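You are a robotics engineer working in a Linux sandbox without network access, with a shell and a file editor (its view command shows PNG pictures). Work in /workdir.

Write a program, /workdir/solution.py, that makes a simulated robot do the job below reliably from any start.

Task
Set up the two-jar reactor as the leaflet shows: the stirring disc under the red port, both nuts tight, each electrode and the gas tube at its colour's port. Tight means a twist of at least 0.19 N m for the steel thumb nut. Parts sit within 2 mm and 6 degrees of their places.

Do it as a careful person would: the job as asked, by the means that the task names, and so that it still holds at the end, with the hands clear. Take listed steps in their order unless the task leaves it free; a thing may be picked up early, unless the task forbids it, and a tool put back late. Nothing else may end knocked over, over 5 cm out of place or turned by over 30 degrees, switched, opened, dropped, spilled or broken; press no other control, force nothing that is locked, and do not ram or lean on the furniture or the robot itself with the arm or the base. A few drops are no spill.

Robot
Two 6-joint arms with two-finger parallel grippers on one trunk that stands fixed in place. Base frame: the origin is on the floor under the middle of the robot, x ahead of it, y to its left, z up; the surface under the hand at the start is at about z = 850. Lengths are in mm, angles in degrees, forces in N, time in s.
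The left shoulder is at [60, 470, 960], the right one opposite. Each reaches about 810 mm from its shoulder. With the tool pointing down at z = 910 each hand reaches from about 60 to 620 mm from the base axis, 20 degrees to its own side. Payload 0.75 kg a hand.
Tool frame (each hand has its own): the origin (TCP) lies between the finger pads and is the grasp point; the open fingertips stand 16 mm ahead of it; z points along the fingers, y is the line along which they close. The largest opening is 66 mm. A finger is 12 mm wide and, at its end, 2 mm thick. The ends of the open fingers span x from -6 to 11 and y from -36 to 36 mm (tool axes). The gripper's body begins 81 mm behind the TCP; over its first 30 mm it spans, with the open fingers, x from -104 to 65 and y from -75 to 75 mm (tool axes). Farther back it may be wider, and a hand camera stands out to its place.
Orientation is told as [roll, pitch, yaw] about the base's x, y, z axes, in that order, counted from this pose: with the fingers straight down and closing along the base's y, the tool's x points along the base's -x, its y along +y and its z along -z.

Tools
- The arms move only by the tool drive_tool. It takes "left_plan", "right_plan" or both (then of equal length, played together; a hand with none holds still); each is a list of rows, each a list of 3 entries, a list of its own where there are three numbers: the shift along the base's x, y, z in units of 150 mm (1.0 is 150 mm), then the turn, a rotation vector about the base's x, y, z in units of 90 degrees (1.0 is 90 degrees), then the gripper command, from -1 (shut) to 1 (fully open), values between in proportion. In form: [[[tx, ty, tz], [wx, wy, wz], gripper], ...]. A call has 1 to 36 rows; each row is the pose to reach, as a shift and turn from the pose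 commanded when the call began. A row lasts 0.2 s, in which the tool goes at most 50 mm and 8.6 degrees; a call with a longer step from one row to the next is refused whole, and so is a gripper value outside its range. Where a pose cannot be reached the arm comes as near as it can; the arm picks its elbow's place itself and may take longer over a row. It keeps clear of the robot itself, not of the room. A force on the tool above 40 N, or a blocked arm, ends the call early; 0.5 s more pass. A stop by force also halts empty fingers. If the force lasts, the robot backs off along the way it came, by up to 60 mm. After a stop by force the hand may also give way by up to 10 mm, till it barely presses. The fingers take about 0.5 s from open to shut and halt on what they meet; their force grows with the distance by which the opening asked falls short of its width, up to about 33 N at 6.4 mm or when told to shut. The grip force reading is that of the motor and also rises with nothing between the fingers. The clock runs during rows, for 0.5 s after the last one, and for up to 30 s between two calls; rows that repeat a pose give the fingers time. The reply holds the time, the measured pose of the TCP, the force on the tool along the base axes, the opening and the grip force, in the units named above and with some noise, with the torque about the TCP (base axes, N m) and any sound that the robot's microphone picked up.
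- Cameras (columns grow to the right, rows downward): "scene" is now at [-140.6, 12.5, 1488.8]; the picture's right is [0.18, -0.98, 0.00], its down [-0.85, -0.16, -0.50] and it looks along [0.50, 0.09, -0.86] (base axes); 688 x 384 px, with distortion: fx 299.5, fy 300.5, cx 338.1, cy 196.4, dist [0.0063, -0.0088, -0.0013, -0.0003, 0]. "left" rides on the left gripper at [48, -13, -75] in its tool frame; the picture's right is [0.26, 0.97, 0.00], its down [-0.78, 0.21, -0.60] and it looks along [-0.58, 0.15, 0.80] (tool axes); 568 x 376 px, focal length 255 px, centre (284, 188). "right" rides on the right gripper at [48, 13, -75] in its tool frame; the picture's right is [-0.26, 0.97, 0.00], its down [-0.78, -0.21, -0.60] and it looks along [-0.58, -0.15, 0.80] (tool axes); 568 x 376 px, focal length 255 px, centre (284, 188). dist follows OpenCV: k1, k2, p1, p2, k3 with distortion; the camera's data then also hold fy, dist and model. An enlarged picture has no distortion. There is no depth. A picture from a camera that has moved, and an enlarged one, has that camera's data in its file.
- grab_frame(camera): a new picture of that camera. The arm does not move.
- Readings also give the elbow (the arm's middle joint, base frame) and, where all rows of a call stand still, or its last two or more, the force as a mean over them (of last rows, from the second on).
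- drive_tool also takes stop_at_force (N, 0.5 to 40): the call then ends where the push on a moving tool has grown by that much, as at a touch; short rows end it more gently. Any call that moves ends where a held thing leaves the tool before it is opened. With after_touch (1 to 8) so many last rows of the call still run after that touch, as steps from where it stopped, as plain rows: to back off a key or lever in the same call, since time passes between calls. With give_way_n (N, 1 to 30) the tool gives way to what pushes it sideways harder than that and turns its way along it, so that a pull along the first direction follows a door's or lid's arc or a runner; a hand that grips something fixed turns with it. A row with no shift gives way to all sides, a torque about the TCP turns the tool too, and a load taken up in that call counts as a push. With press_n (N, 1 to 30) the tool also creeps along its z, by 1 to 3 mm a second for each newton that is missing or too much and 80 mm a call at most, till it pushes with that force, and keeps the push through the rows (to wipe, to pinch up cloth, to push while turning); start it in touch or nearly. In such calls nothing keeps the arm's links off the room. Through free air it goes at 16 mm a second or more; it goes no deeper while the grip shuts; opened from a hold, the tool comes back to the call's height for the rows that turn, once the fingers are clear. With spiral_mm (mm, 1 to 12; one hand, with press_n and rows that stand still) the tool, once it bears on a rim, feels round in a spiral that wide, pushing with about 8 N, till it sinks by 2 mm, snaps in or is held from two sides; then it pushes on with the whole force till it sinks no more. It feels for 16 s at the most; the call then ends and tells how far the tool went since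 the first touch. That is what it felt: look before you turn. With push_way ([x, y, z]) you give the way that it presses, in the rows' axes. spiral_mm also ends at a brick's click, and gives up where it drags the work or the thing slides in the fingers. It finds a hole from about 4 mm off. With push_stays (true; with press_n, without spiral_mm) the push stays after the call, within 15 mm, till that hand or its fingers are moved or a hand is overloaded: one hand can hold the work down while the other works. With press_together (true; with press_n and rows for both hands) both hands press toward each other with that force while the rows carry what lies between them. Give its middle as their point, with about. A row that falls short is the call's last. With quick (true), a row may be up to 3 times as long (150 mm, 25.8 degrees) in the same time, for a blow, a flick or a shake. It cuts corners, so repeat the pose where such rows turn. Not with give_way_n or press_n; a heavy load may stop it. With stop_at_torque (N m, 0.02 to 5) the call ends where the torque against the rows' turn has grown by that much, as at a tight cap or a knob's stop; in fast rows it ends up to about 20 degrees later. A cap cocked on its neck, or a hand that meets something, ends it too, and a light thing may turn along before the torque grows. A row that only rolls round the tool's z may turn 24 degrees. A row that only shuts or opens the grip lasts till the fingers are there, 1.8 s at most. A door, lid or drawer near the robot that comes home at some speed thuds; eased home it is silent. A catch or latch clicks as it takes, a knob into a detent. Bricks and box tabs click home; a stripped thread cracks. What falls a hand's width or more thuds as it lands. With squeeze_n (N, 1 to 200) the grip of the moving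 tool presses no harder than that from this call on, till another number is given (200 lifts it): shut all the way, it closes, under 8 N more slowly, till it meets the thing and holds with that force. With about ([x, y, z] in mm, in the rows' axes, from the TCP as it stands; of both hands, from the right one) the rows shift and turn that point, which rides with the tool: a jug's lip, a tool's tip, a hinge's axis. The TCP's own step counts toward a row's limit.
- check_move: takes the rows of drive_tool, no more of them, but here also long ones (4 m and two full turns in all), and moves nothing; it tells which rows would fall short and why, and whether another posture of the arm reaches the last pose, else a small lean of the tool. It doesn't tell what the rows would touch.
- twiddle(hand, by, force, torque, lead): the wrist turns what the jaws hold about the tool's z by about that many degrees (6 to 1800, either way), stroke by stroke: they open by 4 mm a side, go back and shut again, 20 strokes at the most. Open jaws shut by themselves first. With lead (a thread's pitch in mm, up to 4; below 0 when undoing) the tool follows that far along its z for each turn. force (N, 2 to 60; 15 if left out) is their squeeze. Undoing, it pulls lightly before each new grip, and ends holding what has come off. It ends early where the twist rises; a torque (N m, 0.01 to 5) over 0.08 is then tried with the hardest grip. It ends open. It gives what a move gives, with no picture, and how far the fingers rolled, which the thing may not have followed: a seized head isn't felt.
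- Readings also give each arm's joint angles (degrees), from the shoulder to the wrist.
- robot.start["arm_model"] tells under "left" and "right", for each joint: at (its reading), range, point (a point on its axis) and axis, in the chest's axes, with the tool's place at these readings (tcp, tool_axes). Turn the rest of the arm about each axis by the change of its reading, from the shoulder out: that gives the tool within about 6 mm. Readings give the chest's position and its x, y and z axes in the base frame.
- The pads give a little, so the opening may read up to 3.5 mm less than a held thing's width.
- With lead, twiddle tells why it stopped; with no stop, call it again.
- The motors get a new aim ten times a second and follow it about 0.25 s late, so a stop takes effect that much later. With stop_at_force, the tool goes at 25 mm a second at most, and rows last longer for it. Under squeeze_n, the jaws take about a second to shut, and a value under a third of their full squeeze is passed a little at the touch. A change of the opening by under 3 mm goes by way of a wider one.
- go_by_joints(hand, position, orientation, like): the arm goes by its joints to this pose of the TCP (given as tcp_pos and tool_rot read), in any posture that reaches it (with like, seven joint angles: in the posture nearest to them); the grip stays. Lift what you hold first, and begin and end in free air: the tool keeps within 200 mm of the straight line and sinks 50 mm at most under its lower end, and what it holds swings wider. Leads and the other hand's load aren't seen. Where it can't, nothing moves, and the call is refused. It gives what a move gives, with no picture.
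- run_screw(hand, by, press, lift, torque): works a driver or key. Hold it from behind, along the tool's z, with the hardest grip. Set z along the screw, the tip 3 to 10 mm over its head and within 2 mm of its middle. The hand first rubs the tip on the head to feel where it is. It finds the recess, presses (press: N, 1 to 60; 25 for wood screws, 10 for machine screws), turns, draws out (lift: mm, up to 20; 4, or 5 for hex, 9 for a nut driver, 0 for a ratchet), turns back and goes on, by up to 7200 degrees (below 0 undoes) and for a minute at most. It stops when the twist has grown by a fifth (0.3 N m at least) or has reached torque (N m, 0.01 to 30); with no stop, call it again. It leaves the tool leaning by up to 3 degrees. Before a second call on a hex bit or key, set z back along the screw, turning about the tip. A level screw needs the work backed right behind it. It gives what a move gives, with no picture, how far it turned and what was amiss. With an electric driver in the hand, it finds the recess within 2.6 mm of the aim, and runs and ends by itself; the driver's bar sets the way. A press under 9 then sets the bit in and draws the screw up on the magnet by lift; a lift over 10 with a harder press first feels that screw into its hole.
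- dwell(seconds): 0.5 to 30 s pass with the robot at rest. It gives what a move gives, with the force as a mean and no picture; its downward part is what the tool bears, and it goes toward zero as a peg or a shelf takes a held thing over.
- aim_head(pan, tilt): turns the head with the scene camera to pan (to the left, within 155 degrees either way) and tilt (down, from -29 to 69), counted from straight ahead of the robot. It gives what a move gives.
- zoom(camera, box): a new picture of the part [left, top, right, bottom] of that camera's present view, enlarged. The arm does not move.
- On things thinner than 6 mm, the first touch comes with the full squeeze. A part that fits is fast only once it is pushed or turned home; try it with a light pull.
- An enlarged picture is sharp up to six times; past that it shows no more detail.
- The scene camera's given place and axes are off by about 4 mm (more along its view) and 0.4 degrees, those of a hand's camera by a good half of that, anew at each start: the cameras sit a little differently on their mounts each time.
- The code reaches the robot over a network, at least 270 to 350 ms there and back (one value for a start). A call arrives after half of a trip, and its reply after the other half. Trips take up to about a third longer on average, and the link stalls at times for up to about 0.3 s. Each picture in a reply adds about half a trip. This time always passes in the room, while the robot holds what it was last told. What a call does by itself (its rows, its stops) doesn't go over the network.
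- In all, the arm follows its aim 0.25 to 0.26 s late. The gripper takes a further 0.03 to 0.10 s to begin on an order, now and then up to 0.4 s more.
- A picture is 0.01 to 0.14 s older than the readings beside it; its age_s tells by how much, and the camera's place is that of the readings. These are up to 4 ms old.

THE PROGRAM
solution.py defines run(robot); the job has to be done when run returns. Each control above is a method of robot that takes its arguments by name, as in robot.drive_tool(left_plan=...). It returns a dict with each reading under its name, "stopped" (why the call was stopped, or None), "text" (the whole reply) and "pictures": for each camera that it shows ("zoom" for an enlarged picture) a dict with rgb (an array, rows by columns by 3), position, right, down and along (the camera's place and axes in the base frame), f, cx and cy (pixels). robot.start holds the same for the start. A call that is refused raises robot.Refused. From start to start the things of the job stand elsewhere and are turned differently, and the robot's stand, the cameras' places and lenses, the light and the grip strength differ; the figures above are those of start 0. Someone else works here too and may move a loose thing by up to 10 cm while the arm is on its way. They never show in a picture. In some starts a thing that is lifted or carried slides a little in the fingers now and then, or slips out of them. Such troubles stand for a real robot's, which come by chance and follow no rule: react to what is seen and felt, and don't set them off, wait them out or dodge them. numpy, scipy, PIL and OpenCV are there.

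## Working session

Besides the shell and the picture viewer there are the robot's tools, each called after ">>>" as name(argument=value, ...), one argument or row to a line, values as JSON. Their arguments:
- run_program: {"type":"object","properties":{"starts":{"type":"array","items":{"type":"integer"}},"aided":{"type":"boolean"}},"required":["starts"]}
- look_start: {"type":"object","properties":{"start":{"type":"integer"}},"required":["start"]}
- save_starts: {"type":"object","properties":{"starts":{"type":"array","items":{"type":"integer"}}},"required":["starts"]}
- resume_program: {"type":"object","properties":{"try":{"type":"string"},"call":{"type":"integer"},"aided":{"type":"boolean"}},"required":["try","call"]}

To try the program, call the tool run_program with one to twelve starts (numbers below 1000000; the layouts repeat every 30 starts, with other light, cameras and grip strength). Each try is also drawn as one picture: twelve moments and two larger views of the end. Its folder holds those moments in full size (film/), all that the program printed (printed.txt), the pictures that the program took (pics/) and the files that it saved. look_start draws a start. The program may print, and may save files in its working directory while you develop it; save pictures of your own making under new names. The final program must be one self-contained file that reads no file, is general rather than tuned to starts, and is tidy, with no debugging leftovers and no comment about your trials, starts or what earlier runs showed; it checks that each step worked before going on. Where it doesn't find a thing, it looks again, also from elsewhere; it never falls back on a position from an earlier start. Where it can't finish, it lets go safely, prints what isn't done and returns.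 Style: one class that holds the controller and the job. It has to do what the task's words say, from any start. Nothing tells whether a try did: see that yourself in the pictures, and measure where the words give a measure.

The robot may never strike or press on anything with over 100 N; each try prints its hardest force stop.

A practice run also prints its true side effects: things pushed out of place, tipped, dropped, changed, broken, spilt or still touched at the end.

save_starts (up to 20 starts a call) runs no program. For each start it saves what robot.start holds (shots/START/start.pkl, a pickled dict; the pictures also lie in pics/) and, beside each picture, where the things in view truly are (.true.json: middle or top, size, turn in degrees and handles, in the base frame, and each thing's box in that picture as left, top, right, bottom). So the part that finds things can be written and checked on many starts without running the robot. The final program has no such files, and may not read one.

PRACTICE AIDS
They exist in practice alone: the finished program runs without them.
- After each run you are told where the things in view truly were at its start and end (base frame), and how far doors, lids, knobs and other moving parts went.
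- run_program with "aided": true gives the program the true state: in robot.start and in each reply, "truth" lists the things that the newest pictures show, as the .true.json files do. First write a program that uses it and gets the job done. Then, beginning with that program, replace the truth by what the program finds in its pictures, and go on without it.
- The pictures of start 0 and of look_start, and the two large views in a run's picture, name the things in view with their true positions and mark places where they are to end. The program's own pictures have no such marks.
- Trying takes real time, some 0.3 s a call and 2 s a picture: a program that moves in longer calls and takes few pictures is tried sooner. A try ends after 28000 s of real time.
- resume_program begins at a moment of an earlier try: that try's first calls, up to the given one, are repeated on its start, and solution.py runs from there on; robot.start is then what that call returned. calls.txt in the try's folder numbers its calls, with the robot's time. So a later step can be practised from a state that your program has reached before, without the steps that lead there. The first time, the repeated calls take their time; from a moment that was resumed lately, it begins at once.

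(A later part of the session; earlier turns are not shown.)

```bash
cd /workdir; ls; wc -l src/*.py dev/*.py; cat solution.py
```

```text
dev
pics
runs
shots
solution.py
src
src_bak1
start0
   352 src/a_geometry.py
   222 src/b_things.py
   329 src/c_vision.py
   433 src/d_robot.py
   534 src/e_handling.py
     9 dev/a1.py
     7 dev/a2.py
    27 dev/a3.py
    30 dev/a4.py
    13 dev/a5.py
    10 dev/a6.py
     5 dev/a7.py
    80 dev/base.py
    23 dev/dims.py
    18 dev/fake.py
  1870 dev/job.py
    17 dev/lay.py
    43 dev/m_finger.py
    31 dev/m_lid.py
    16 dev/m_stand.py
    21 dev/m_world.py
     9 dev/m_world2.py
    24 dev/m_world3.py
     2 dev/mk.py
     6 dev/ov.py
    13 dev/plot.py
    17 dev/replay.py
    13 dev/rv.py
    69 dev/shape.py
    19 dev/sheet.py
    38 dev/sim.py
    10 dev/t_first.py
    21 dev/t_hint.py
    25 dev/t_kin.py
    11 dev/t_look.py
    21 dev/t_plan.py
    16 dev/t_scene.py
   121 dev/vis.py
    69 dev/wrap.py
  4594 total
import sys
sys.path.insert(0,'/workdir/dev')
from wrap import *
def run(robot):
    s=Dev(robot);s.survey()
```

```bash
cd /workdir; cat src/a_geometry.py src/b_things.py
```

```text
"""Sets up the two-jar reactor.

Lengths are in mm, poses are 4 x 4 matrices. The work frame has its origin on the mat under the
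middle of the stand, x away from the robot, y to the left and z up. The joint readings are off by
some degrees, so each arm is calibrated against the set-up board in every picture that it takes.
"""
from contextlib import suppress
from functools import cache
from types import SimpleNamespace as Record

import cv2
import numpy as np
from numpy.linalg import inv, norm
from scipy.spatial.transform import Rotation

cv2.setNumThreads(1)

DEG = np.pi / 180
X, Y, Z = 0, 1, 2
UP = np.array([0., 0., 1.])


# ---------------------------------------------------------------- poses

def shift(x=0., y=0., z=0.):
    """A shift; an array of x gives an array of poses."""
    T = np.zeros(np.shape(x) + (4, 4)) + np.eye(4)
    T[..., X, 3], T[..., Y, 3], T[..., Z, 3] = x, y, z
    return T


def spin(axis, angle):
    """A turn about a coordinate axis; an array of angles gives an array of poses."""
    i, j = (axis + 1) % 3, (axis + 2) % 3
    T = np.tile(np.eye(4), np.shape(angle) + (1, 1))
    T[..., i, i] = T[..., j, j] = np.cos(angle)
    T[..., j, i] = np.sin(angle)
    T[..., i, j] = -np.sin(angle)
    return T


@cache
def compass(count):
    """That many turns about z, evenly spread."""
    return spin(Z, np.arange(count) * 2 * np.pi / count)


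def framed(axes, place):
    T = shift(*place)
    T[:3, :3] = Rotation.from_matrix(axes).as_matrix()
    return T


def gap(goal, pose):
    """The shift and the rotation vector that take pose to goal."""
    turn = Rotation.from_matrix(goal[:3, :3] @ pose[:3, :3].T).as_rotvec()
    return np.r_[goal[:3, 3] - pose[:3, 3], turn]


def nudged(pose, step):
    """The pose after a shift and a turn about its own origin, both in the outer axes."""
    T = shift(*(pose[:3, 3] + step[:3]))
    T[:3, :3] = cv2.Rodrigues(np.array(step[3:], float))[0] @ pose[:3, :3]
    return T


def carry(pose, points):
    return points @ pose[..., :3, :3].swapaxes(-1, -2) + pose[..., None, :3, 3]


def point(pose, x=0., y=0., z=0.):
    return pose[..., :3, :] @ [x, y, z, 1.]


def unit(v):
    return v / (norm(v, axis=-1, keepdims=True) + 1e-12)


def lean(pose):
    """Degrees between the pose's z and the vertical."""
    return np.arccos(np.clip(pose[..., 2, 2], -1, 1)) / DEG


def spread(shifts, degrees):
    """Covariance of a pose from its standard deviations."""
    return np.diag(np.r_[np.broadcast_to(shifts, 3), np.broadcast_to(degrees, 3) * DEG] ** 2)


def turned_spread(cov, pose):
    """A covariance told in the axes of pose, in the outer axes."""
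    R = np.kron(np.eye(2), pose[:3, :3])
    return R @ cov @ R.T


# ---------------------------------------------------------------- solids

def tube(radius, low, high, bore=0., x=0., y=0.):
    return Record(kind='tube', a=np.array([x, y, low], float), b=np.array([x, y, high], float),
                  radius=radius, bore=bore, skins={})


def rod(a, b, radius):
    """A cylinder whose ends show no edge."""
    return Record(kind='rod', a=np.array(a, float), b=np.array(b, float), radius=radius, bore=0.,
                  skins={})


def ring(radius, z, x=0., y=0.):
    """A circle on a level face: a hole's rim or a colour mark."""
    return Record(kind='ring', a=np.array([x, y, z], float), radius=radius)


def block(low, high, corner=0.):
    return Record(kind='block', a=np.array(low, float), b=np.array(high, float), corner=corner,
                  normals=np.r_[np.eye(3), -np.eye(3)], bounds=np.r_[high, np.negative(low)],
                  skins={})


def wedge(faces):
    """A convex solid given by rows (normal, bound); it only hides what lies behind it."""
    faces = np.array(faces, float)
    return Record(kind='wedge', normals=faces[:, :3], bounds=faces[:, 3])


def wire(a, b):
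    return Record(kind='wire', a=np.array(a, float), b=np.array(b, float))


def body(name, solids, pose=None, clear=False):
    return Record(name=name, solids=solids, pose=np.eye(4) if pose is None else pose, clear=clear)


def outline(solids, eye):
    """Points and tangents of the edges and silhouettes of solids, as seen from eye."""
    points, tangents = [], []

    def circle(centre, radius):
        turns = compass(int(11 * radius ** .5))
        points.append(centre + radius * turns[:, :3, X])
        tangents.append(turns[:, :3, Y])

    def line(a, b, trim=0.):
        length = norm(b - a)
        if length > 2 * trim + 1:
            count = int(3 * length ** .5)
            along = trim + (length - 2 * trim) * (np.arange(count)[:, None] + .5) / count
            points.append(a + along * (b - a) / length)
            tangents.append(np.tile((b - a) / length, (count, 1)))

    for s in solids:
        if s.kind == 'ring':
            circle(s.a, s.radius)
        elif s.kind == 'wire':
            line(s.a, s.b)
        elif s.kind == 'block':
            for k in range(3):
                for first in (s.a, s.b):
                    for second in (s.a, s.b):
                        ends = np.array([s.a, s.b])
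                        ends[:, k - 1], ends[:, k - 2] = first[k - 1], second[k - 2]
                        line(*ends, s.corner)
        elif s.kind in ('tube', 'rod'):
            if s.kind == 'tube':
                for radius in filter(None, (s.radius, s.bore)):
                    circle(s.a, radius)
                    circle(s.b, radius)
            axis = unit(s.b - s.a)
            side = eye - s.a - (eye - s.a) @ axis * axis
            c = s.radius / (norm(side) + 1e-9)
            if c < 1:
                across = np.cross(axis, unit(side)) * (1 - c * c) ** .5
                for offset in (c * unit(side) + across, c * unit(side) - across):
                    line(s.a + s.radius * offset, s.b + s.radius * offset)
    return np.vstack(points), np.vstack(tangents)


def hidden(bodies, eye, points):
    """Which points some body hides from eye."""
    covered = np.zeros(len(points), bool)
    for b in bodies:
        if b.clear:
            continue
        back = inv(b.pose)
        start = point(back, *eye)
        rays = carry(back, points) - start
        length = norm(rays, axis=1)
        rays /= length[:, None]
        for s in b.solids:
            if s.kind in ('block', 'wedge'):
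                slope = rays @ s.normals.T + 1e-9
                cross = (s.bounds - s.normals @ start) / slope
                enter = np.where(slope < 0, cross, 0).max(1)
                leave = np.where(slope > 0, cross, length[:, None]).min(1)
                covered |= np.minimum(leave, length) - np.maximum(enter, 0) > .4
            elif s.kind in ('tube', 'rod'):
                axis = unit(s.b - s.a)
                height, slope = (start - s.a) @ axis, rays @ axis + 1e-9
                ends = np.sort([-height / slope, (norm(s.b - s.a) - height) / slope], axis=0)
                enter, leave = np.maximum(ends[0], 0), np.minimum(ends[1], length)
                side, flat = start - s.a - height * axis, rays - slope[:, None] * axis
                A, B = (flat * flat).sum(1) + 1e-12, flat @ side
                radii = np.array([[s.radius - .05], [s.bore + .05]])
                root = np.sqrt(np.maximum(B * B - A * (side @ side - radii ** 2), 0))
                inside = np.minimum((root - B) / A, leave) - np.maximum((-root - B) / A, enter)
                covered |= inside[0] - np.maximum(inside[1], 0) > .4
    return covered


def skin(solids, step):
    """Points on the surfaces of solids, about step apart."""
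    def spaced(low, high):
        return np.linspace(low, high, int(np.ceil(abs(high - low) / step)) + 1)

    def surface(s):
        if s.kind == 'block':
            lines = list(map(spaced, s.a, s.b))
            faces = [lines[:k] + [[s.a[k], s.b[k]]] + lines[k + 1:] for k in range(3)]
            return [np.stack(np.meshgrid(*face), -1).reshape(-1, 3) for face in faces]
        axis = unit(s.b - s.a)
        u = unit(np.cross(axis, [1, .001, 0]))
        t = np.linspace(0, 2 * np.pi, 4 * max(2, int(1.8 * s.radius / step)), endpoint=False)
        radial = np.cos(t)[:, None] * u + np.sin(t)[:, None] * np.cross(axis, u)
        return ([s.a + h * axis + s.radius * radial for h in spaced(0, norm(s.b - s.a))]
                + [end + r * radial for end in (s.a, s.b) for r in spaced(s.bore, s.radius)])

    solids = [s for s in solids if s.kind in ('block', 'tube', 'rod')]
    for s in solids:
        if step not in s.skins:
            s.skins[step] = np.vstack(surface(s))
    return np.vstack([s.skins[step] for s in solids])


# ---------------------------------------------------------------- the arm and its hand

SIDES = {'left': 1, 'right': -1}
AXES = (Z, Y, Y, Z, Y, Z)
LINKS = np.array([[0, 0, 0], [59.55, 0, 300], [0, 0, 300], [0, 0, 0], [0, 0, 0], [0, 0, 199.7]])
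JOINT_RANGE = np.array([[-120, -95, 32, -160, 14, -165], [120, 64, 170, 160, 120, 165]]) * DEG
FRICTION_LAG = np.array([.17, .6, .33, .12, .12, .12]) * DEG
EASY_REACH = 580.
DOWN = spin(Y, np.pi)
WIDEST = 66.
FINGER_TIP = 16.
PAD_MIDDLE = 3.7
FINGER_EDGE = 8.6

# An arm's errors: 6 joint offsets, 7 link shifts, the base's and the tool's turn, and a small
# remainder of the pose that holds only near the present posture.
OFFSETS, SHIFTS, BASE_TURN, TOOL_TURN, REMAINDER = (
    slice(0, 6), slice(6, 27), slice(27, 30), slice(30, 33), slice(33, 39))
ERROR_SIZES = np.r_[[3 * DEG] * 6, [10] * 3, [2.5] * 15, [3] * 3, [.4 * DEG] * 3, [.3 * DEG] * 3,
                    [.4] * 3, [.12 * DEG] * 3]


def forward(joints, errors=np.zeros(39)):
    """The tool's pose from the shoulder, and how it changes with each of the errors."""
    shifts = errors[SHIFTS].reshape(7, 3)
    frames = [nudged(np.eye(4), np.r_[shifts[0], errors[BASE_TURN]])]
    pivots = []
    for axis, angle, link in zip(AXES, joints + errors[OFFSETS], LINKS + shifts[1:]):
        pivots.append((frames[-1][:3, axis], frames[-1][:3, 3]))
        frames.append(frames[-1] @ spin(axis, angle) @ shift(*link))
    tool = frames[-1] @ nudged(np.eye(4), np.r_[0, 0, 0, errors[TOOL_TURN]])
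    pivots += [(axis, shifts[0]) for axis in np.eye(3)]
    axes, centres = np.array(pivots).swapaxes(0, 1)
    swings = np.c_[np.cross(axes, tool[:3, 3] - centres), axes].T
    slopes = np.zeros((6, 39))
    slopes[:, OFFSETS], slopes[:, BASE_TURN] = swings[:, :6], swings[:, 6:]
    slopes[:3, SHIFTS] = np.hstack([frame[:3, :3] for frame in frames])
    slopes[3:, TOOL_TURN] = tool[:3, :3]
    slopes[:, REMAINDER] = np.eye(6)
    return nudged(tool, errors[REMAINDER]), slopes


def inverse(tool):
    """Joint angles, elbow up, for tool poses told from the shoulder."""
    upper, fore = norm(LINKS[1]), norm(LINKS[2])
    bend = np.arctan2(LINKS[1, X], LINKS[1, Z])
    wrist = point(tool, z=-LINKS[5, Z])
    span = norm(wrist, axis=-1)
    waist = np.arctan2(wrist[..., Y], wrist[..., X])
    slant = np.arccos(wrist[..., Z] / span)
    spare = (upper ** 2 - fore ** 2) / span
    shoulder = slant - np.arccos(np.clip((span + spare) / (2 * upper), -1, 1)) - bend
    forearm = slant + np.arccos(np.clip((span - spare) / (2 * fore), -1, 1))
    M = spin(Y, -forearm) @ spin(Z, -waist) @ tool
    return np.stack([waist, shoulder, forearm - shoulder, np.arctan2(M[..., 1, 2], M[..., 0, 2]),
                     lean(M) * DEG, np.arctan2(M[..., 2, 1], -M[..., 2, 0])], -1)


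def camera_mount(side):
    axes = np.array([[.256, .9667, 0], [-.7756, .2054, -.5968], [-.577, .1527, .8024]])
    if side < 0:
        axes *= [[-1, 1, -1], [1, -1, 1], [1, -1, 1]]
    return framed(axes.T, (47.6, -12.66 * side, -74.8))


def finger_edges(opening):
    """The sharp edges of the fingertips, in the tool frame."""
    edges = []
    for s in (-1, 1):
        front = np.array([8.56, s * (opening / 2 - .11), 16.])
        back = np.array([-1.17, s * (opening / 2 - .11), 16.1])
        outer = front + [0, s * 2.19, 0]
        inner_way, outer_way = np.array([-.361, s * .1, -1]), np.array([.202, s * .428, -1])
        edges += [wire(front - [1.5, 0, 0], back + [1.5, 0, 0]),
                  wire(back + 2 * inner_way, back + 55 * inner_way),
                  wire(outer + 2 * outer_way, outer + 28 * outer_way)]
    return edges


def finger_covers(opening):
    """Convex covers of the fingers, a little too large."""
    return [wedge([[0, 0, 1, 16.6], [0, 0, -1, 85], [-1, 0, .37, 7.8], [1, 0, .29, 13.9],
                   [0, -s, -.08, -opening / 2 - .7], [0, s, .47, opening / 2 + 10.4]])
            for s in (-1, 1)]


HAND_BODY = skin([block((-18, -75, -105), (18, 75, -81)), block((-33, -38, -140), (25, 38, -81)),
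                  block((45, -23, -92), (65, 23, -70)), block((-104, -21, -135), (-50, 21, -86)),
                  rod((0, 0, -140), (0, 0, -235), 36)], 12)


def hand_points(opening):
    """Points on the hand in the tool frame, and the room that each of them likes to have."""
    points = []
    for back in (0, 3, 6, 9, 12, 15, 18, 21, 25, 32, 40, 50, 62, 75, 88):
        low, high = -1.2 - .37 * min(back, 60), 8.6 + .22 * back + .15 * max(back - 32, 0)
        thick = min(2.2 + .45 * back, 26)
        points += [(x, s * (opening / 2 + y), FINGER_TIP - back) for s in (-1, 1)
                   for x in np.linspace(low, min(high, 28), 5) for y in (.1 * back, thick)]
    points = np.r_[points, HAND_BODY]
    return points, np.interp(points[:, Z], [-80, FINGER_TIP], [13, 4])


def straight(start, goal):
    """The straight way between two poses, as a function from 0 to 1."""
    step = gap(goal, start)
    return lambda t: nudged(start, t * step)


def stepped(way, pace, least=1):
    """Poses along a way, one for each row, that start and stop gently."""
    marks = [way(t) for t in np.linspace(0, 1, 9)]
    steps = np.array([gap(b, a) for a, b in zip(marks, marks[1:])])
    rows = 8 * max(norm(steps[:, :3], axis=1).max() / pace,
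                   norm(steps[:, 3:], axis=1).max() / (6 * DEG))
    if rows < .02 and not least:
        return []
    speeds = np.r_[.4, np.ones(int(rows)), .4] if rows > 1 else np.ones(1)
    speeds = np.r_[.4, speeds[1:-1], 1, .4] if speeds.sum() < rows else speeds
    return [way(t) for t in np.cumsum(speeds) / speeds.sum()]


# ---------------------------------------------------------------- the things of the job

MAT_HEIGHT = 856.
TABLE = -6.
MAT = block((-87.5, -390, TABLE), (127.7, 390, 0), 12)
HOLDER_HOLES = [(102, y) for y in (-50, 0, 50)]
HOLDER_TOP, RACK_TOP = 12., 77.2
BOARD = [MAT, block((88, -70, 0), (116, 70, HOLDER_TOP), 3),
         *[ring(5.8, HOLDER_TOP, *at) for at in HOLDER_HOLES],
         block((19.7, -386, 70), (110, -144, RACK_TOP), 1)]
RACK_SHADE = [wedge([[1, 0, 0, 110], [-1, 0, 0, -21], [0, 1, 0, -144], [0, -1, 0, 386],
                     [0, 0, 1, 70], [0, 0, -1, 0]])]
LEAFLET = [block((-1, -131, 0), (1, 291, 315))]
LEAFLET_POSE = shift(135) @ spin(Y, 32 * DEG)

WELL_Y, POST_Y, FLOOR, WELL_TOP, POST_TOP, STUD_TOP = 52., 98., 14., 26., 92., 113.4
STAND = [block((-37.4, -109.8, 2), (37.4, 109.8, FLOOR - .8), 1)] + [
    solid for s in (-1, 1) for solid in (
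        tube(33.85, FLOOR - .6, WELL_TOP - .3, 28.8, y=s * WELL_Y),
        tube(5, FLOOR - .6, 87.3, y=s * POST_Y), tube(10.9, 87.3, POST_TOP, y=s * POST_Y),
        tube(2.7, POST_TOP, STUD_TOP - .7, y=s * POST_Y))]

PORTS = {'red': (-14, 59), 'green': (14, 59), 'yellow': (-14, -59), 'blue': (14, -59)}
ELECTRODES = ('green', 'red', 'yellow')
LEG_Y, LID_TOP = 39., 10.
LID = [block((-28, -110, 0), (28, 110, LID_TOP), 7)]
LID += [ring(r, LID_TOP, 0, s * y) for s in (-1, 1) for r, y in ((3.5, POST_Y), (4.5, LEG_Y))]
LID += [ring(r, LID_TOP, *at) for at in PORTS.values() for r in (5.7, 11.4)]

ELECTRODE = [tube(3, 0, 72), tube(7, 72, 90), tube(1, 90, 102)]
BRIDGE = [rod((0, -26, 113), (0, 26, 113), 4)] + [
    solid for s in (-1, 1) for solid in (
        tube(4, 0, 62, y=s * LEG_Y), tube(7, 62, 68, y=s * LEG_Y),
        rod((0, s * LEG_Y, 68), (0, s * LEG_Y, 100), 4))]
JAR_BORE = 25.8
SHAPES = {
    'jar': [tube(28.45, 1, 70, JAR_BORE)],
    'disc': [tube(10, 3, 7)],
    'collar': [rod((0, 0, 0), (0, 0, 7.2), 24.5), tube(29, 7.2, 15, 21)],
    'lid': LID,
    'nut': [rod((0, 0, 0), (0, 0, 4.5), 6), tube(12.8, 4.5, 13), ring(3.3, 13)],
    'bushing': [tube(5.3, 0, 9), tube(8, 9, 18), ring(3.2, 18)],
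    'red': ELECTRODE, 'green': ELECTRODE, 'yellow': ELECTRODE,
    'blue': [tube(3, 0, 61), tube(5.2, 61, 70), tube(8, 70, 90), tube(2, 90, 104)],
    'bridge': BRIDGE,
}

# How each part is gripped: its width there, how low on it the fingertips may reach, how far
# behind the tips its middle lies, and how far the tool may lean from the part's axis.
GRIPS = {name: Record(width=w, floor=f, depth=d, lean=l) for names, (w, f, d, l) in {
    ('jar',): (57, 44, 14, 50), ('disc',): (20, 5.5, 2.5, 50), ('collar',): (58, 8, 4, 50),
    ('lid',): (56, 1.5, 5, 40), ('nut',): (26, 3.5, 5.5, 65), ('bushing',): (16, 10.2, 5, 70),
    ('red', 'green', 'yellow'): (14, 74, 8, 70), ('blue',): (16, 73, 8, 70),
    ('bridge',): (8, 105, 8, 50)}.items() for name in names}
LONG_PARTS = ('lid', 'bridge')


def looks(mark, hint, match, colour=None, reach=3, lying=None):
    """How a part is known: a point of it that has to show within reach of a colour, the shares of
    its outline that have to lie on edges from afar and from near, and how high that point is when
    the part lies on its side.
    """
    return Record(mark=np.array(mark, float), hint=hint, match=match, colour=colour, reach=reach,
                  lying=lying)


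LOOKS = {
    'lid': looks((*PORTS['red'], LID_TOP), .4, .6, 'red', 8),
    **{colour: looks((0, 0, 84), .05, .35, colour, lying=7) for colour in PORTS},
    'bridge': looks((0, 0, 113), .05, .35, 'straw', lying=5),
    'collar': looks((0, 0, 15), .3, .5, 'orange', 25),
    'jar': looks((0, 0, 35), .25, .3, lying=28.5),
    'nut': looks((0, 0, 13), .45, .45),
    'disc': looks((0, 0, 7), .45, .45, 'white'),
    'bushing': looks((0, 0, 12), .25, .4, 'black', 1, lying=8),
}

# Ranges of hue, saturation and value.
COLOURS = {
    'red': [((170, 110, 40), (180, 255, 255)), ((0, 110, 40), (6, 255, 255))],
    'orange': [((4, 130, 60), (17, 255, 255))], 'yellow': [((16, 130, 60), (32, 255, 255))],
    'straw': [((16, 50, 60), (34, 190, 255))], 'green': [((55, 90, 30), (90, 255, 255))],
    'blue': [((104, 130, 40), (122, 255, 255))], 'white': [((0, 0, 90), (180, 70, 255))],
    'black': [((0, 0, 0), (180, 255, 75))],
}
RACK_SLOTS = [(95, y) for y in (-175, -235, -295, -355)]
SLOTS = {**{colour: [(*at, 7 if colour == 'blue' else 5) for at in RACK_SLOTS] for colour in PORTS},
         'bridge': [(37, -265, 15)], 'bushing': [(*at, 3) for at in HOLDER_HOLES]}
HOVER = 14.
NUT_DROP, PITCH, TIGHT = 6.3, 1., .27
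SECOND_MOUTH = {'jar': 6.5, 'blue': 9.}
PECKS = [(0, 0)] * 2 + [(r * np.cos(a * DEG), r * np.sin(a * DEG)) for r, angles in (
    (1.4, (0, 180, 60, 240, 120, 300)), (2.7, (0, 180, 90, 270, 45, 225, 135, 315))) for a in angles]
LID_CLEAR_X = -64.
AWKWARD = 25.
ATTEMPTS = 5
SPARE_SPOTS = [(-64, y) for y in range(-120, 121, 40)] + [
    (x, y) for x in (-60, 0, 60) for y in (180, 250, 320)]


def place(name, seat, depth, tilt=90):
    """A step of the leaflet: a part, its pose on the stand, how far it sinks into it, and the
    tool's tilt up to which the hand's camera sees enough of the part.
    """
    return Record(name=name, seat=seat, depth=depth, tilt=tilt)


LID_SEAT = shift(z=POST_TOP)
STEPS = [
    *[place('jar', shift(0, s * WELL_Y, FLOOR), WELL_TOP - FLOOR) for s in (-1, 1)],
    place('disc', shift(0, WELL_Y, FLOOR + 4), 66),
    *[place('collar', shift(0, s * WELL_Y, POST_TOP - 15), 7) for s in (-1, 1)],
    place('lid', LID_SEAT, STUD_TOP - POST_TOP),
    *[place('nut', LID_SEAT @ shift(0, s * POST_Y, LID_TOP + NUT_DROP),
            STUD_TOP - POST_TOP - LID_TOP - NUT_DROP) for s in (1, -1)],
    *[place('bushing', LID_SEAT @ shift(*PORTS[colour], LID_TOP - 9), 9) for colour in ELECTRODES],
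    *[place(colour, LID_SEAT @ shift(*PORTS[colour], LID_TOP + 9 - 72), 72, 30)
      for colour in ELECTRODES],
    place('blue', LID_SEAT @ shift(*PORTS['blue'], LID_TOP - 70), 70),
    place('bridge', LID_SEAT @ shift(z=LID_TOP - 62), 62)]


def mouth_marks(name):
    """Points round the openings that a part goes into, from the middle between them."""
    apart = {'lid': POST_Y, 'bridge': LEG_Y}.get(name, 0)
    radius = 29 if name in ('jar', 'disc', 'collar') else 9
    circle = point(compass(8), radius)
    return np.r_[circle + [0, apart, 0], circle - [0, apart, 0]]


def part(name, pose):
    return body(name, SHAPES[name], pose, clear=name == 'jar')


def extent(thing):
    """Points on a thing, in the work frame."""
    return carry(thing.pose, skin(thing.solids, 8))


def middle(thing):
    points = extent(thing)
    return (points.min(0) + points.max(0)) / 2


def top_of(thing):
    """A point in the middle of a thing, a little under its top."""
    return np.r_[middle(thing)[:2], extent(thing)[:, Z].max() - 8]


def stands_in_hole(thing):
    return thing.name in (*PORTS, 'bridge') and lean(thing.pose) < 45


def rise(thing):
    """How far a thing has to be lifted to be free of what it stands in."""
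    foot = thing.pose[Z, 3]
    rim = RACK_TOP if foot < 20 else POST_TOP + LID_TOP + 9
    return rim + 10 - foot if stands_in_hole(thing) else 30


def overhang(thing, tool):
    """How far the tool has to rise for its fingertips to be level with the thing's top."""
    tips = carry(tool, hand_points(GRIPS[thing.name].width)[0])[:, Z].min()
    return max(extent(thing)[:, Z].max() - tips, 0)


def fits(name, opening):
    """Whether fingers that were told to shut and read this opening hold such a part."""
    return GRIPS[name].width - 5 < opening < GRIPS[name].width + 2


def grasp(name, tilt):
    """The tool's pose on a part, leaning by tilt about the line along which the fingers close."""
    g = GRIPS[name]
    depth = min(g.depth, 4.5) if abs(tilt) > 58 * DEG else g.depth
    height = g.floor + depth * np.cos(tilt) + 4.9 * abs(np.sin(tilt))
    across = spin(Z, np.pi / 2 * (name in LONG_PARTS))
    return (shift(z=height) @ across @ spin(Y, -tilt) @ DOWN
            @ shift(-1 if name == 'nut' else -PAD_MIDDLE, 0, depth - FINGER_TIP))


# ---------------------------------------------------------------- room to move

CELL, CORNER, CELLS = 1.5, np.array([-450., -780.]), (600, 1040)
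MARGINS = np.array([0, 1.5, 3, 4.5, 6, 9, 12, 15, 21])


def cells_of(points):
    """The height map's cells under points, counted row by row."""
    row, column = (np.clip((points[..., k] - CORNER[k]) / CELL, 0, CELLS[k] - 1).astype(int)
                   for k in (X, Y))
    return row * CELLS[Y] + column


def piled(heights, bodies):
    """A height map with the bodies added."""
    heights = heights.copy()
    for b in bodies:
        points = carry(b.pose, skin(b.solids, 1.2))
        np.maximum.at(heights.ravel(), cells_of(points), points[:, Z].astype(np.float32))
    return heights


def widened(heights):
    """The height map grown sideways by each of the margins."""
    layers = [heights]
    for count, step in enumerate(np.diff(MARGINS / CELL).round().astype(int)):
        form = cv2.MORPH_RECT if count == 1 else cv2.MORPH_ELLIPSE
        layers.append(cv2.dilate(layers[-1], cv2.getStructuringElement(form, (2 * step + 1,) * 2)))
    return [layer.ravel() for layer in layers]


def clearance(terrain, points, below=0.):
    """How far each point, lowered by below, is from the terrain sideways; -1 inside it."""
    cells, heights = cells_of(points), points[..., Z] - below
    near = terrain[-1][cells] >= heights
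    cells, heights = cells[near], heights[near]
    room = np.full(near.shape, MARGINS[-1])
    room[near] = np.r_[-1, MARGINS][sum(layer[cells] < heights for layer in terrain)]
    return room
```

```bash
cd /workdir; cat src/c_vision.py
```

```text
# ---------------------------------------------------------------- fitting outlines to pictures

DIRECTIONS = compass(8)[:, :2, X].astype(np.float32)


def view_of(picture, pose):
    """A picture with its lens, its camera's pose and what hides things in it."""
    return Record(rgb=picture['rgb'], focal=picture['f'], pose=pose, covers=[], maps={},
                  centre=np.array([picture['cx'], picture['cy']]))


def told_pose(picture):
    return framed(np.c_[picture['right'], picture['down'], picture['along']], picture['position'])


def project(view, points):
    axes = view.pose[:3, :3].T
    local = axes @ points.reshape(-1, 3).T - axes @ view.pose[:3, 3:]
    pixels = view.focal * local[:2] / np.maximum(local[2], 1) + view.centre[:, None]
    return pixels.T.reshape(points.shape[:-1] + (2,))


def in_frame(view, pixels, border=3):
    return ((pixels > border) & (pixels < np.array(view.rgb.shape[1::-1]) - border)).all(-1)


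def edge_field(rgb, blur):
    """Squared colour gradient as a vector of twice its angle, so that its sign doesn't count."""
    smooth = cv2.GaussianBlur(np.sqrt(rgb.astype(np.float32) + 8), (0, 0), blur)
    gx, gy = (cv2.Scharr(smooth, cv2.CV_32F, k, 1 - k, scale=1 / 32) for k in (1, 0))
    add = np.ones((1, 3), np.float32)
    return np.dstack([cv2.transform(gx * gx - gy * gy, add), cv2.transform(2 * gx * gy, add)])


def edges(view, blur):
    """The view's edge field in units of its grain."""
    if blur not in view.maps:
        field = edge_field(view.rgb, blur)
        view.maps[blur] = field / (6 * np.median(norm(field[::3, ::3], axis=2)) + 1e-4 / blur ** 2)
    return view.maps[blur]


def softened(field):
    """An edge field in which all clear edges count alike."""
    return field / (np.hypot(field[..., :1], field[..., 1:]) + 2)


def doubled(normals):
    x, y = normals[..., 0], normals[..., 1]
    return np.stack([x * x - y * y, 2 * x * y], -1)


def sample(image, pixels, method=cv2.INTER_LINEAR):
    pixels = pixels.astype(np.float32)
    return cv2.remap(image, pixels[..., 0], pixels[..., 1], method)


def posed_outline(bodies, eye):
    points, tangents = [], []
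    for b in bodies:
        p, t = outline(b.solids, point(inv(b.pose), *eye))
        points.append(carry(b.pose, p))
        tangents.append(t @ b.pose[:3, :3].T)
    return np.vstack(points), np.vstack(tangents)


def contour(view, bodies, others=()):
    """Points and tangents of the bodies' outlines that show in the view."""
    eye = view.pose[:3, 3]
    points, tangents = posed_outline(bodies, eye)
    shown = in_frame(view, project(view, points))
    shown[shown] = ~hidden([*bodies, *others, *view.covers], eye, points[shown])
    return points[shown], tangents[shown]


def pixel_normals(view, points, tangents):
    pixels = project(view, points)
    along = unit(project(view, points + .01 * tangents) - pixels)
    return pixels, along[..., ::-1] * [-1, 1]


def edge_peaks(view, pixels, normals, reach, blur):
    """Offsets and strengths of the edges that cross the normals within reach."""
    steps = np.arange(-reach, reach + .1, .5)
    field = sample(edges(view, blur), pixels[:, None] + steps[:, None] * normals[:, None],
                   cv2.INTER_CUBIC)
    across = (field * doubled(normals)[:, None]).sum(2)
    before, at, after = across[:, :-2], across[:, 1:-1], across[:, 2:]
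    peak = (at > before) & (at >= after) & (at > .75 * norm(field[:, 1:-1], axis=2))
    offset = steps[1:-1] + .25 * (before - after) / np.minimum(before - 2 * at + after, -1e-9)
    at = np.where(peak, at, 0)
    return np.where(peak, offset, 0), at / (at + 1.5) * (1 + .15 * np.log1p(at ** .5))


def edges_within(view, reach):
    """For each of 8 directions, the clearest edge across it within reach pixels."""
    if ('within', reach) not in view.maps:
        field = softened(edges(view, 1.))
        planes = np.maximum(DIRECTIONS @ field.reshape(-1, 2).T, 0).reshape(8, *field.shape[:2])
        form = cv2.getStructuringElement(cv2.MORPH_ELLIPSE, (2 * reach + 1,) * 2)
        planes = np.array([cv2.dilate(plane ** 2, form) for plane in planes])
        planes -= .4 * planes.mean(0)
        planes[:, [0, -1]] = planes[:, :, [0, -1]] = planes.mean()
        view.maps['within', reach] = planes
    return view.maps['within', reach]


def pixel_slopes(view, points, normals, pivot):
    """How far each pixel moves along its normal when the points shift and turn about pivot."""
    local = (points - view.pose[:3, 3]) @ view.pose[:3, :3]
    ray = np.c_[normals, -(normals * local[:, :2]).sum(1) / local[:, 2]] * view.focal / local[:, 2:]
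    ray = ray @ view.pose[:3, :3].T
    return np.c_[ray, np.cross(points - pivot, ray)]


def motion(step, pivot):
    return nudged(shift(*pivot), step) @ shift(*-pivot)


def moved(bodies, T):
    return [body(b.name, b.solids, T @ b.pose, b.clear) for b in bodies]


def rough_step(view, bodies, pivot, cov, others=()):
    """Searches the view for the bodies as far as cov allows, with ever narrower tolerance."""
    points, tangents = contour(view, bodies, others)
    if len(points) < 8:
        return np.zeros(6)
    dice = np.random.default_rng(0)
    keep = dice.permutation(len(points))[:250]
    points, normals = points[keep], pixel_normals(view, points[keep], tangents[keep])[1]
    direction = (doubled(normals) @ DIRECTIONS.T).argmax(1)
    root = np.linalg.cholesky(cov)
    slopes = pixel_slopes(view, points, normals, pivot) @ root / len(points) ** .5
    sizes, ways = np.linalg.svd(slopes, full_matrices=False)[1:]
    best, scatter = np.zeros((1, 6)), np.full(6, 1.2)
    for reach in (9, 6, 4, 3, 2, 1):
        if reach > max(sizes[0], 1):
            continue
        count = int(min(60 * len(best) ** .5 * np.maximum(2 * scatter * sizes / reach, 1).prod(), 5000))
        tries = np.r_[best, np.resize(best, (count, 6)) + scatter * dice.normal(size=(count, 6))]
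        steps = tries @ ways @ root.T
        turns = Rotation.from_rotvec(steps[:, 3:]).as_matrix()
        pixels = project(view, (points - pivot) @ turns.swapaxes(1, 2) + steps[:, None, :3] + pivot)
        u, v = (np.clip(pixels[..., k] + .5, 0, view.rgb.shape[1 - k] - 1).astype(int) for k in (0, 1))
        score = edges_within(view, reach)[direction, v, u].mean(1) - .002 * (tries ** 2).sum(1)
        best = tries[np.argsort(-score)[:5 * reach]]
        scatter = np.minimum(.4 * reach / sizes, .6)
    return best[0] @ ways @ root.T


FINE = ((4, 1.), (2.5, 1.), (1.5, .7))
COARSE = ((5, 1.2),) + FINE


def fit(views, bodies, pivot, cov, others=(), step=np.zeros(6), rounds=FINE):
    """The rigid step about pivot that lays the bodies' outlines on the views' edges.

    cov tells how far off the bodies may be. The result holds the step, its covariance, the share
    of the outline that lies on an edge, and the number of outline points in view.
    """
    prior = inv(cov)
    for reach, blur in rounds:
        T = motion(step, pivot)
        found = []
        for view in views:
            points, tangents = contour(view, moved(bodies, T), others)
            if len(points):
                pixels, normals = pixel_normals(view, points, tangents)
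                found.append((view, carry(inv(T), points), pixels, normals,
                              *edge_peaks(view, pixels, normals, reach + 1, blur)))
        for width in reach * np.array([.7, .5, .35]):
            T = motion(step, pivot)
            weight, pull, matched, count = prior.copy(), -prior @ step, 0., 0
            for view, points, pixels, normals, offsets, strengths in found:
                points = carry(T, points)
                misses = offsets - ((project(view, points) - pixels) * normals).sum(1)[:, None]
                trust = strengths / (1 + (misses / width) ** 2) ** 2
                pick = np.arange(len(points)), trust.argmax(1)
                slopes = pixel_slopes(view, points, normals, pivot + step[:3])
                weighted = slopes.T * trust[pick] / (4 * width) ** 2
                weight += weighted @ slopes
                pull += weighted @ misses[pick]
                near = abs(misses[pick]) < max(1, view.focal / 700)
                matched += np.minimum(strengths[pick], 1) @ near
                count += len(points)
            step = step + np.linalg.solve(weight, pull)
    return Record(step=step, cov=inv(weight), score=matched / max(count, 1), count=count)


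def search(views, bodies, pivot, cov, others=()):
    """Like fit, for bodies that may be many pixels off in the first view."""
    step = rough_step(views[0], bodies, pivot, cov, others)
    return fit(views, bodies, pivot, cov, others, step, COARSE)


def votes(view, bodies, spots, tile, shades=(), most=60):
    """The share of the bodies' outline that lies on edges when they are shifted to each spot."""
    if 'soft' not in view.maps:
        view.maps['soft'] = softened(edges(view, 1.))
    shares = np.zeros(len(spots))
    tiles = spots[:, :2] // tile @ [1, 1000]
    for here in (tiles == k for k in np.unique(tiles)):
        centre = spots[here].mean(0)
        eye = view.pose[:3, 3] - centre
        points, tangents = posed_outline(bodies, eye)
        shown = np.flatnonzero(~hidden([*bodies, *shades], eye, points))
        shown = shown[np.linspace(0, len(shown) - 1, min(most, len(shown))).astype(int)]
        normals = doubled(pixel_normals(view, points[shown] + centre, tangents[shown])[1])
        pixels = project(view, points[shown] + spots[here, None])
        shares[here] = np.einsum('ijk,jk->i', sample(view.maps['soft'], pixels), normals) / len(shown)
    return shares


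def board_place(view, bodies, shades):
    """Where the work frame's origin lies in the base frame, by a view of the scene camera."""
    spots = np.stack(np.meshgrid(np.arange(150, 620, 5.), np.arange(-300, 400, 5.), MAT_HEIGHT),
                     -1).reshape(-1, 3)
    origin = spots[votes(view, bodies, spots, 120, shades, 500).argmax()]
    T = shift(*origin)
    found = fit([view], moved(bodies, T), origin, spread((5, 5, 3), .4), moved(shades, T))
    return origin + found.step[:3], found.score


# ---------------------------------------------------------------- finding the loose parts

def grid(xs, ys, step, height=0.):
    x, y = np.meshgrid(np.arange(*xs, step), np.arange(*ys, step))
    return np.c_[x.ravel(), y.ravel(), np.full(x.size, height)]


def past_mat(spots):
    """How far spots lie outside the mat, and the way out across its nearest edge."""
    over = spots @ MAT.normals[[0, 1, 3, 4]].T - MAT.bounds[[0, 1, 3, 4]]
    return over.max(-1), MAT.normals[[0, 1, 3, 4]][over.argmax(-1)]


def free_ground(terrain, step, room):
    """Spots on the mat and on the table around it with that much room about them."""
    spots = grid((-110, 300), (-520, 600), step)
    spots[:, Z] = np.where(past_mat(spots)[0] < 0, 0, TABLE)
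    return spots[clearance(terrain, spots * [1, 1, 0] + 2 * UP) >= min(room, MARGINS[-1])]


def in_sight(view, points, things):
    """Which points the view shows from near enough and steeply enough."""
    eye = view.pose[:3, 3]
    distance = norm(eye - points, axis=1)
    shown = (in_frame(view, project(view, points), 8) & (distance < 420)
             & (eye[Z] - points[:, Z] > .55 * distance))
    shown[shown] = ~hidden([*things, *view.covers], eye, points[shown])
    return shown


def near_colour(view, points, colour, reach):
    """Which points show within reach of a patch of that colour."""
    hsv = cv2.cvtColor(view.rgb, cv2.COLOR_RGB2HSV)
    mask = sum(cv2.inRange(hsv, low, high) for low, high in COLOURS[colour])
    mask = cv2.morphologyEx(mask, cv2.MORPH_OPEN, np.ones((2, 2), np.uint8))
    apart = cv2.distanceTransform((mask == 0).astype(np.uint8), cv2.DIST_L2, 3)
    u, v = np.clip(project(view, points).round().astype(int), 0, np.array(mask.shape[::-1]) - 1).T
    return apart[v, u] < reach * view.focal / norm(points - view.pose[:3, 3], axis=1) + 1


def resting_poses(name, fallen):
    """The ways in which a part may stand or lie with its mark over the origin."""
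    look = LOOKS[name]
    headings = compass(18 if name in ('jar', 'bushing') else 90)
    if fallen:
        return headings @ shift(z=look.lying) @ spin(Y, np.pi / 2) @ shift(*-look.mark)
    return headings @ shift(*-look.mark[:2]) if name == 'lid' else np.eye(4)[None]


def hints(view, name, spots, poses, things):
    """The places and poses at which the view may show a part, the likeliest first."""
    look = LOOKS[name]
    marks = spots + point(poses[0], *look.mark)
    likely = in_sight(view, marks, [])
    if look.colour:
        likely[likely] = near_colour(view, marks[likely], look.colour, look.reach)
    spots, marks = spots[likely], marks[likely]
    shares = np.array([votes(view, [part(name, pose)], spots, 80) for pose in poses])
    best = shares.max(0)
    order = np.argsort(-best)[:(best > look.hint).sum()]
    order = order[in_sight(view, marks[order], things)]
    found = []
    while len(order):
        k = order[0]
        found.append(part(name, shift(*spots[k]) @ poses[shares[:, k].argmax()]))
        found[-1].share = best[k]
        order = order[norm(spots[order] - spots[k], axis=1) > .7 * GRIPS[name].width]
    return found


def leanings(thing):
    """The thing as it is given and, if it is at the mat's edge, as it might lean there."""
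    foot = skin(thing.solids[:1], 8)[:, X].max()
    spot = thing.pose[:3, 3]
    over, outward = past_mat(spot)
    if thing.name not in ('jar', 'collar', 'disc') or not -8 < over < foot + 3:
        return [thing]
    over = np.clip(over, 0, foot)
    slope = -TABLE / (foot + over)
    tipped = np.r_[0, 0, -slope * over, slope * np.cross(UP, outward)]
    flat = shift(*spot[:2])
    return [part(thing.name, pose) for pose in (flat, shift(z=TABLE) @ flat, nudged(flat, tipped))]


def matched(view, thing, others, doubt):
    """The best fit of a resting thing to a close view, no farther off than about doubt."""
    options = []
    for guess in leanings(thing):
        centre = middle(guess)
        tipped = 2 < lean(guess.pose) < 45
        cov = spread((doubt, doubt, 1 if tipped else .6), (3, 3, 2) if tipped else (.6, .6, 5))
        found = search([view], [guess], centre, cov, others)
        found.pose = motion(found.step, centre) @ guess.pose
        options.append(found)
    return max(options, key=lambda found: found.score)


def convincing(view, name, found):
    """Whether a fit shows that the part is there."""
    look = LOOKS[name]
    mark = carry(found.pose, look.mark[None])
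    return (found.count > 25 and found.score > look.match
            and (not look.colour or near_colour(view, mark, look.colour, look.reach)[0]))
```

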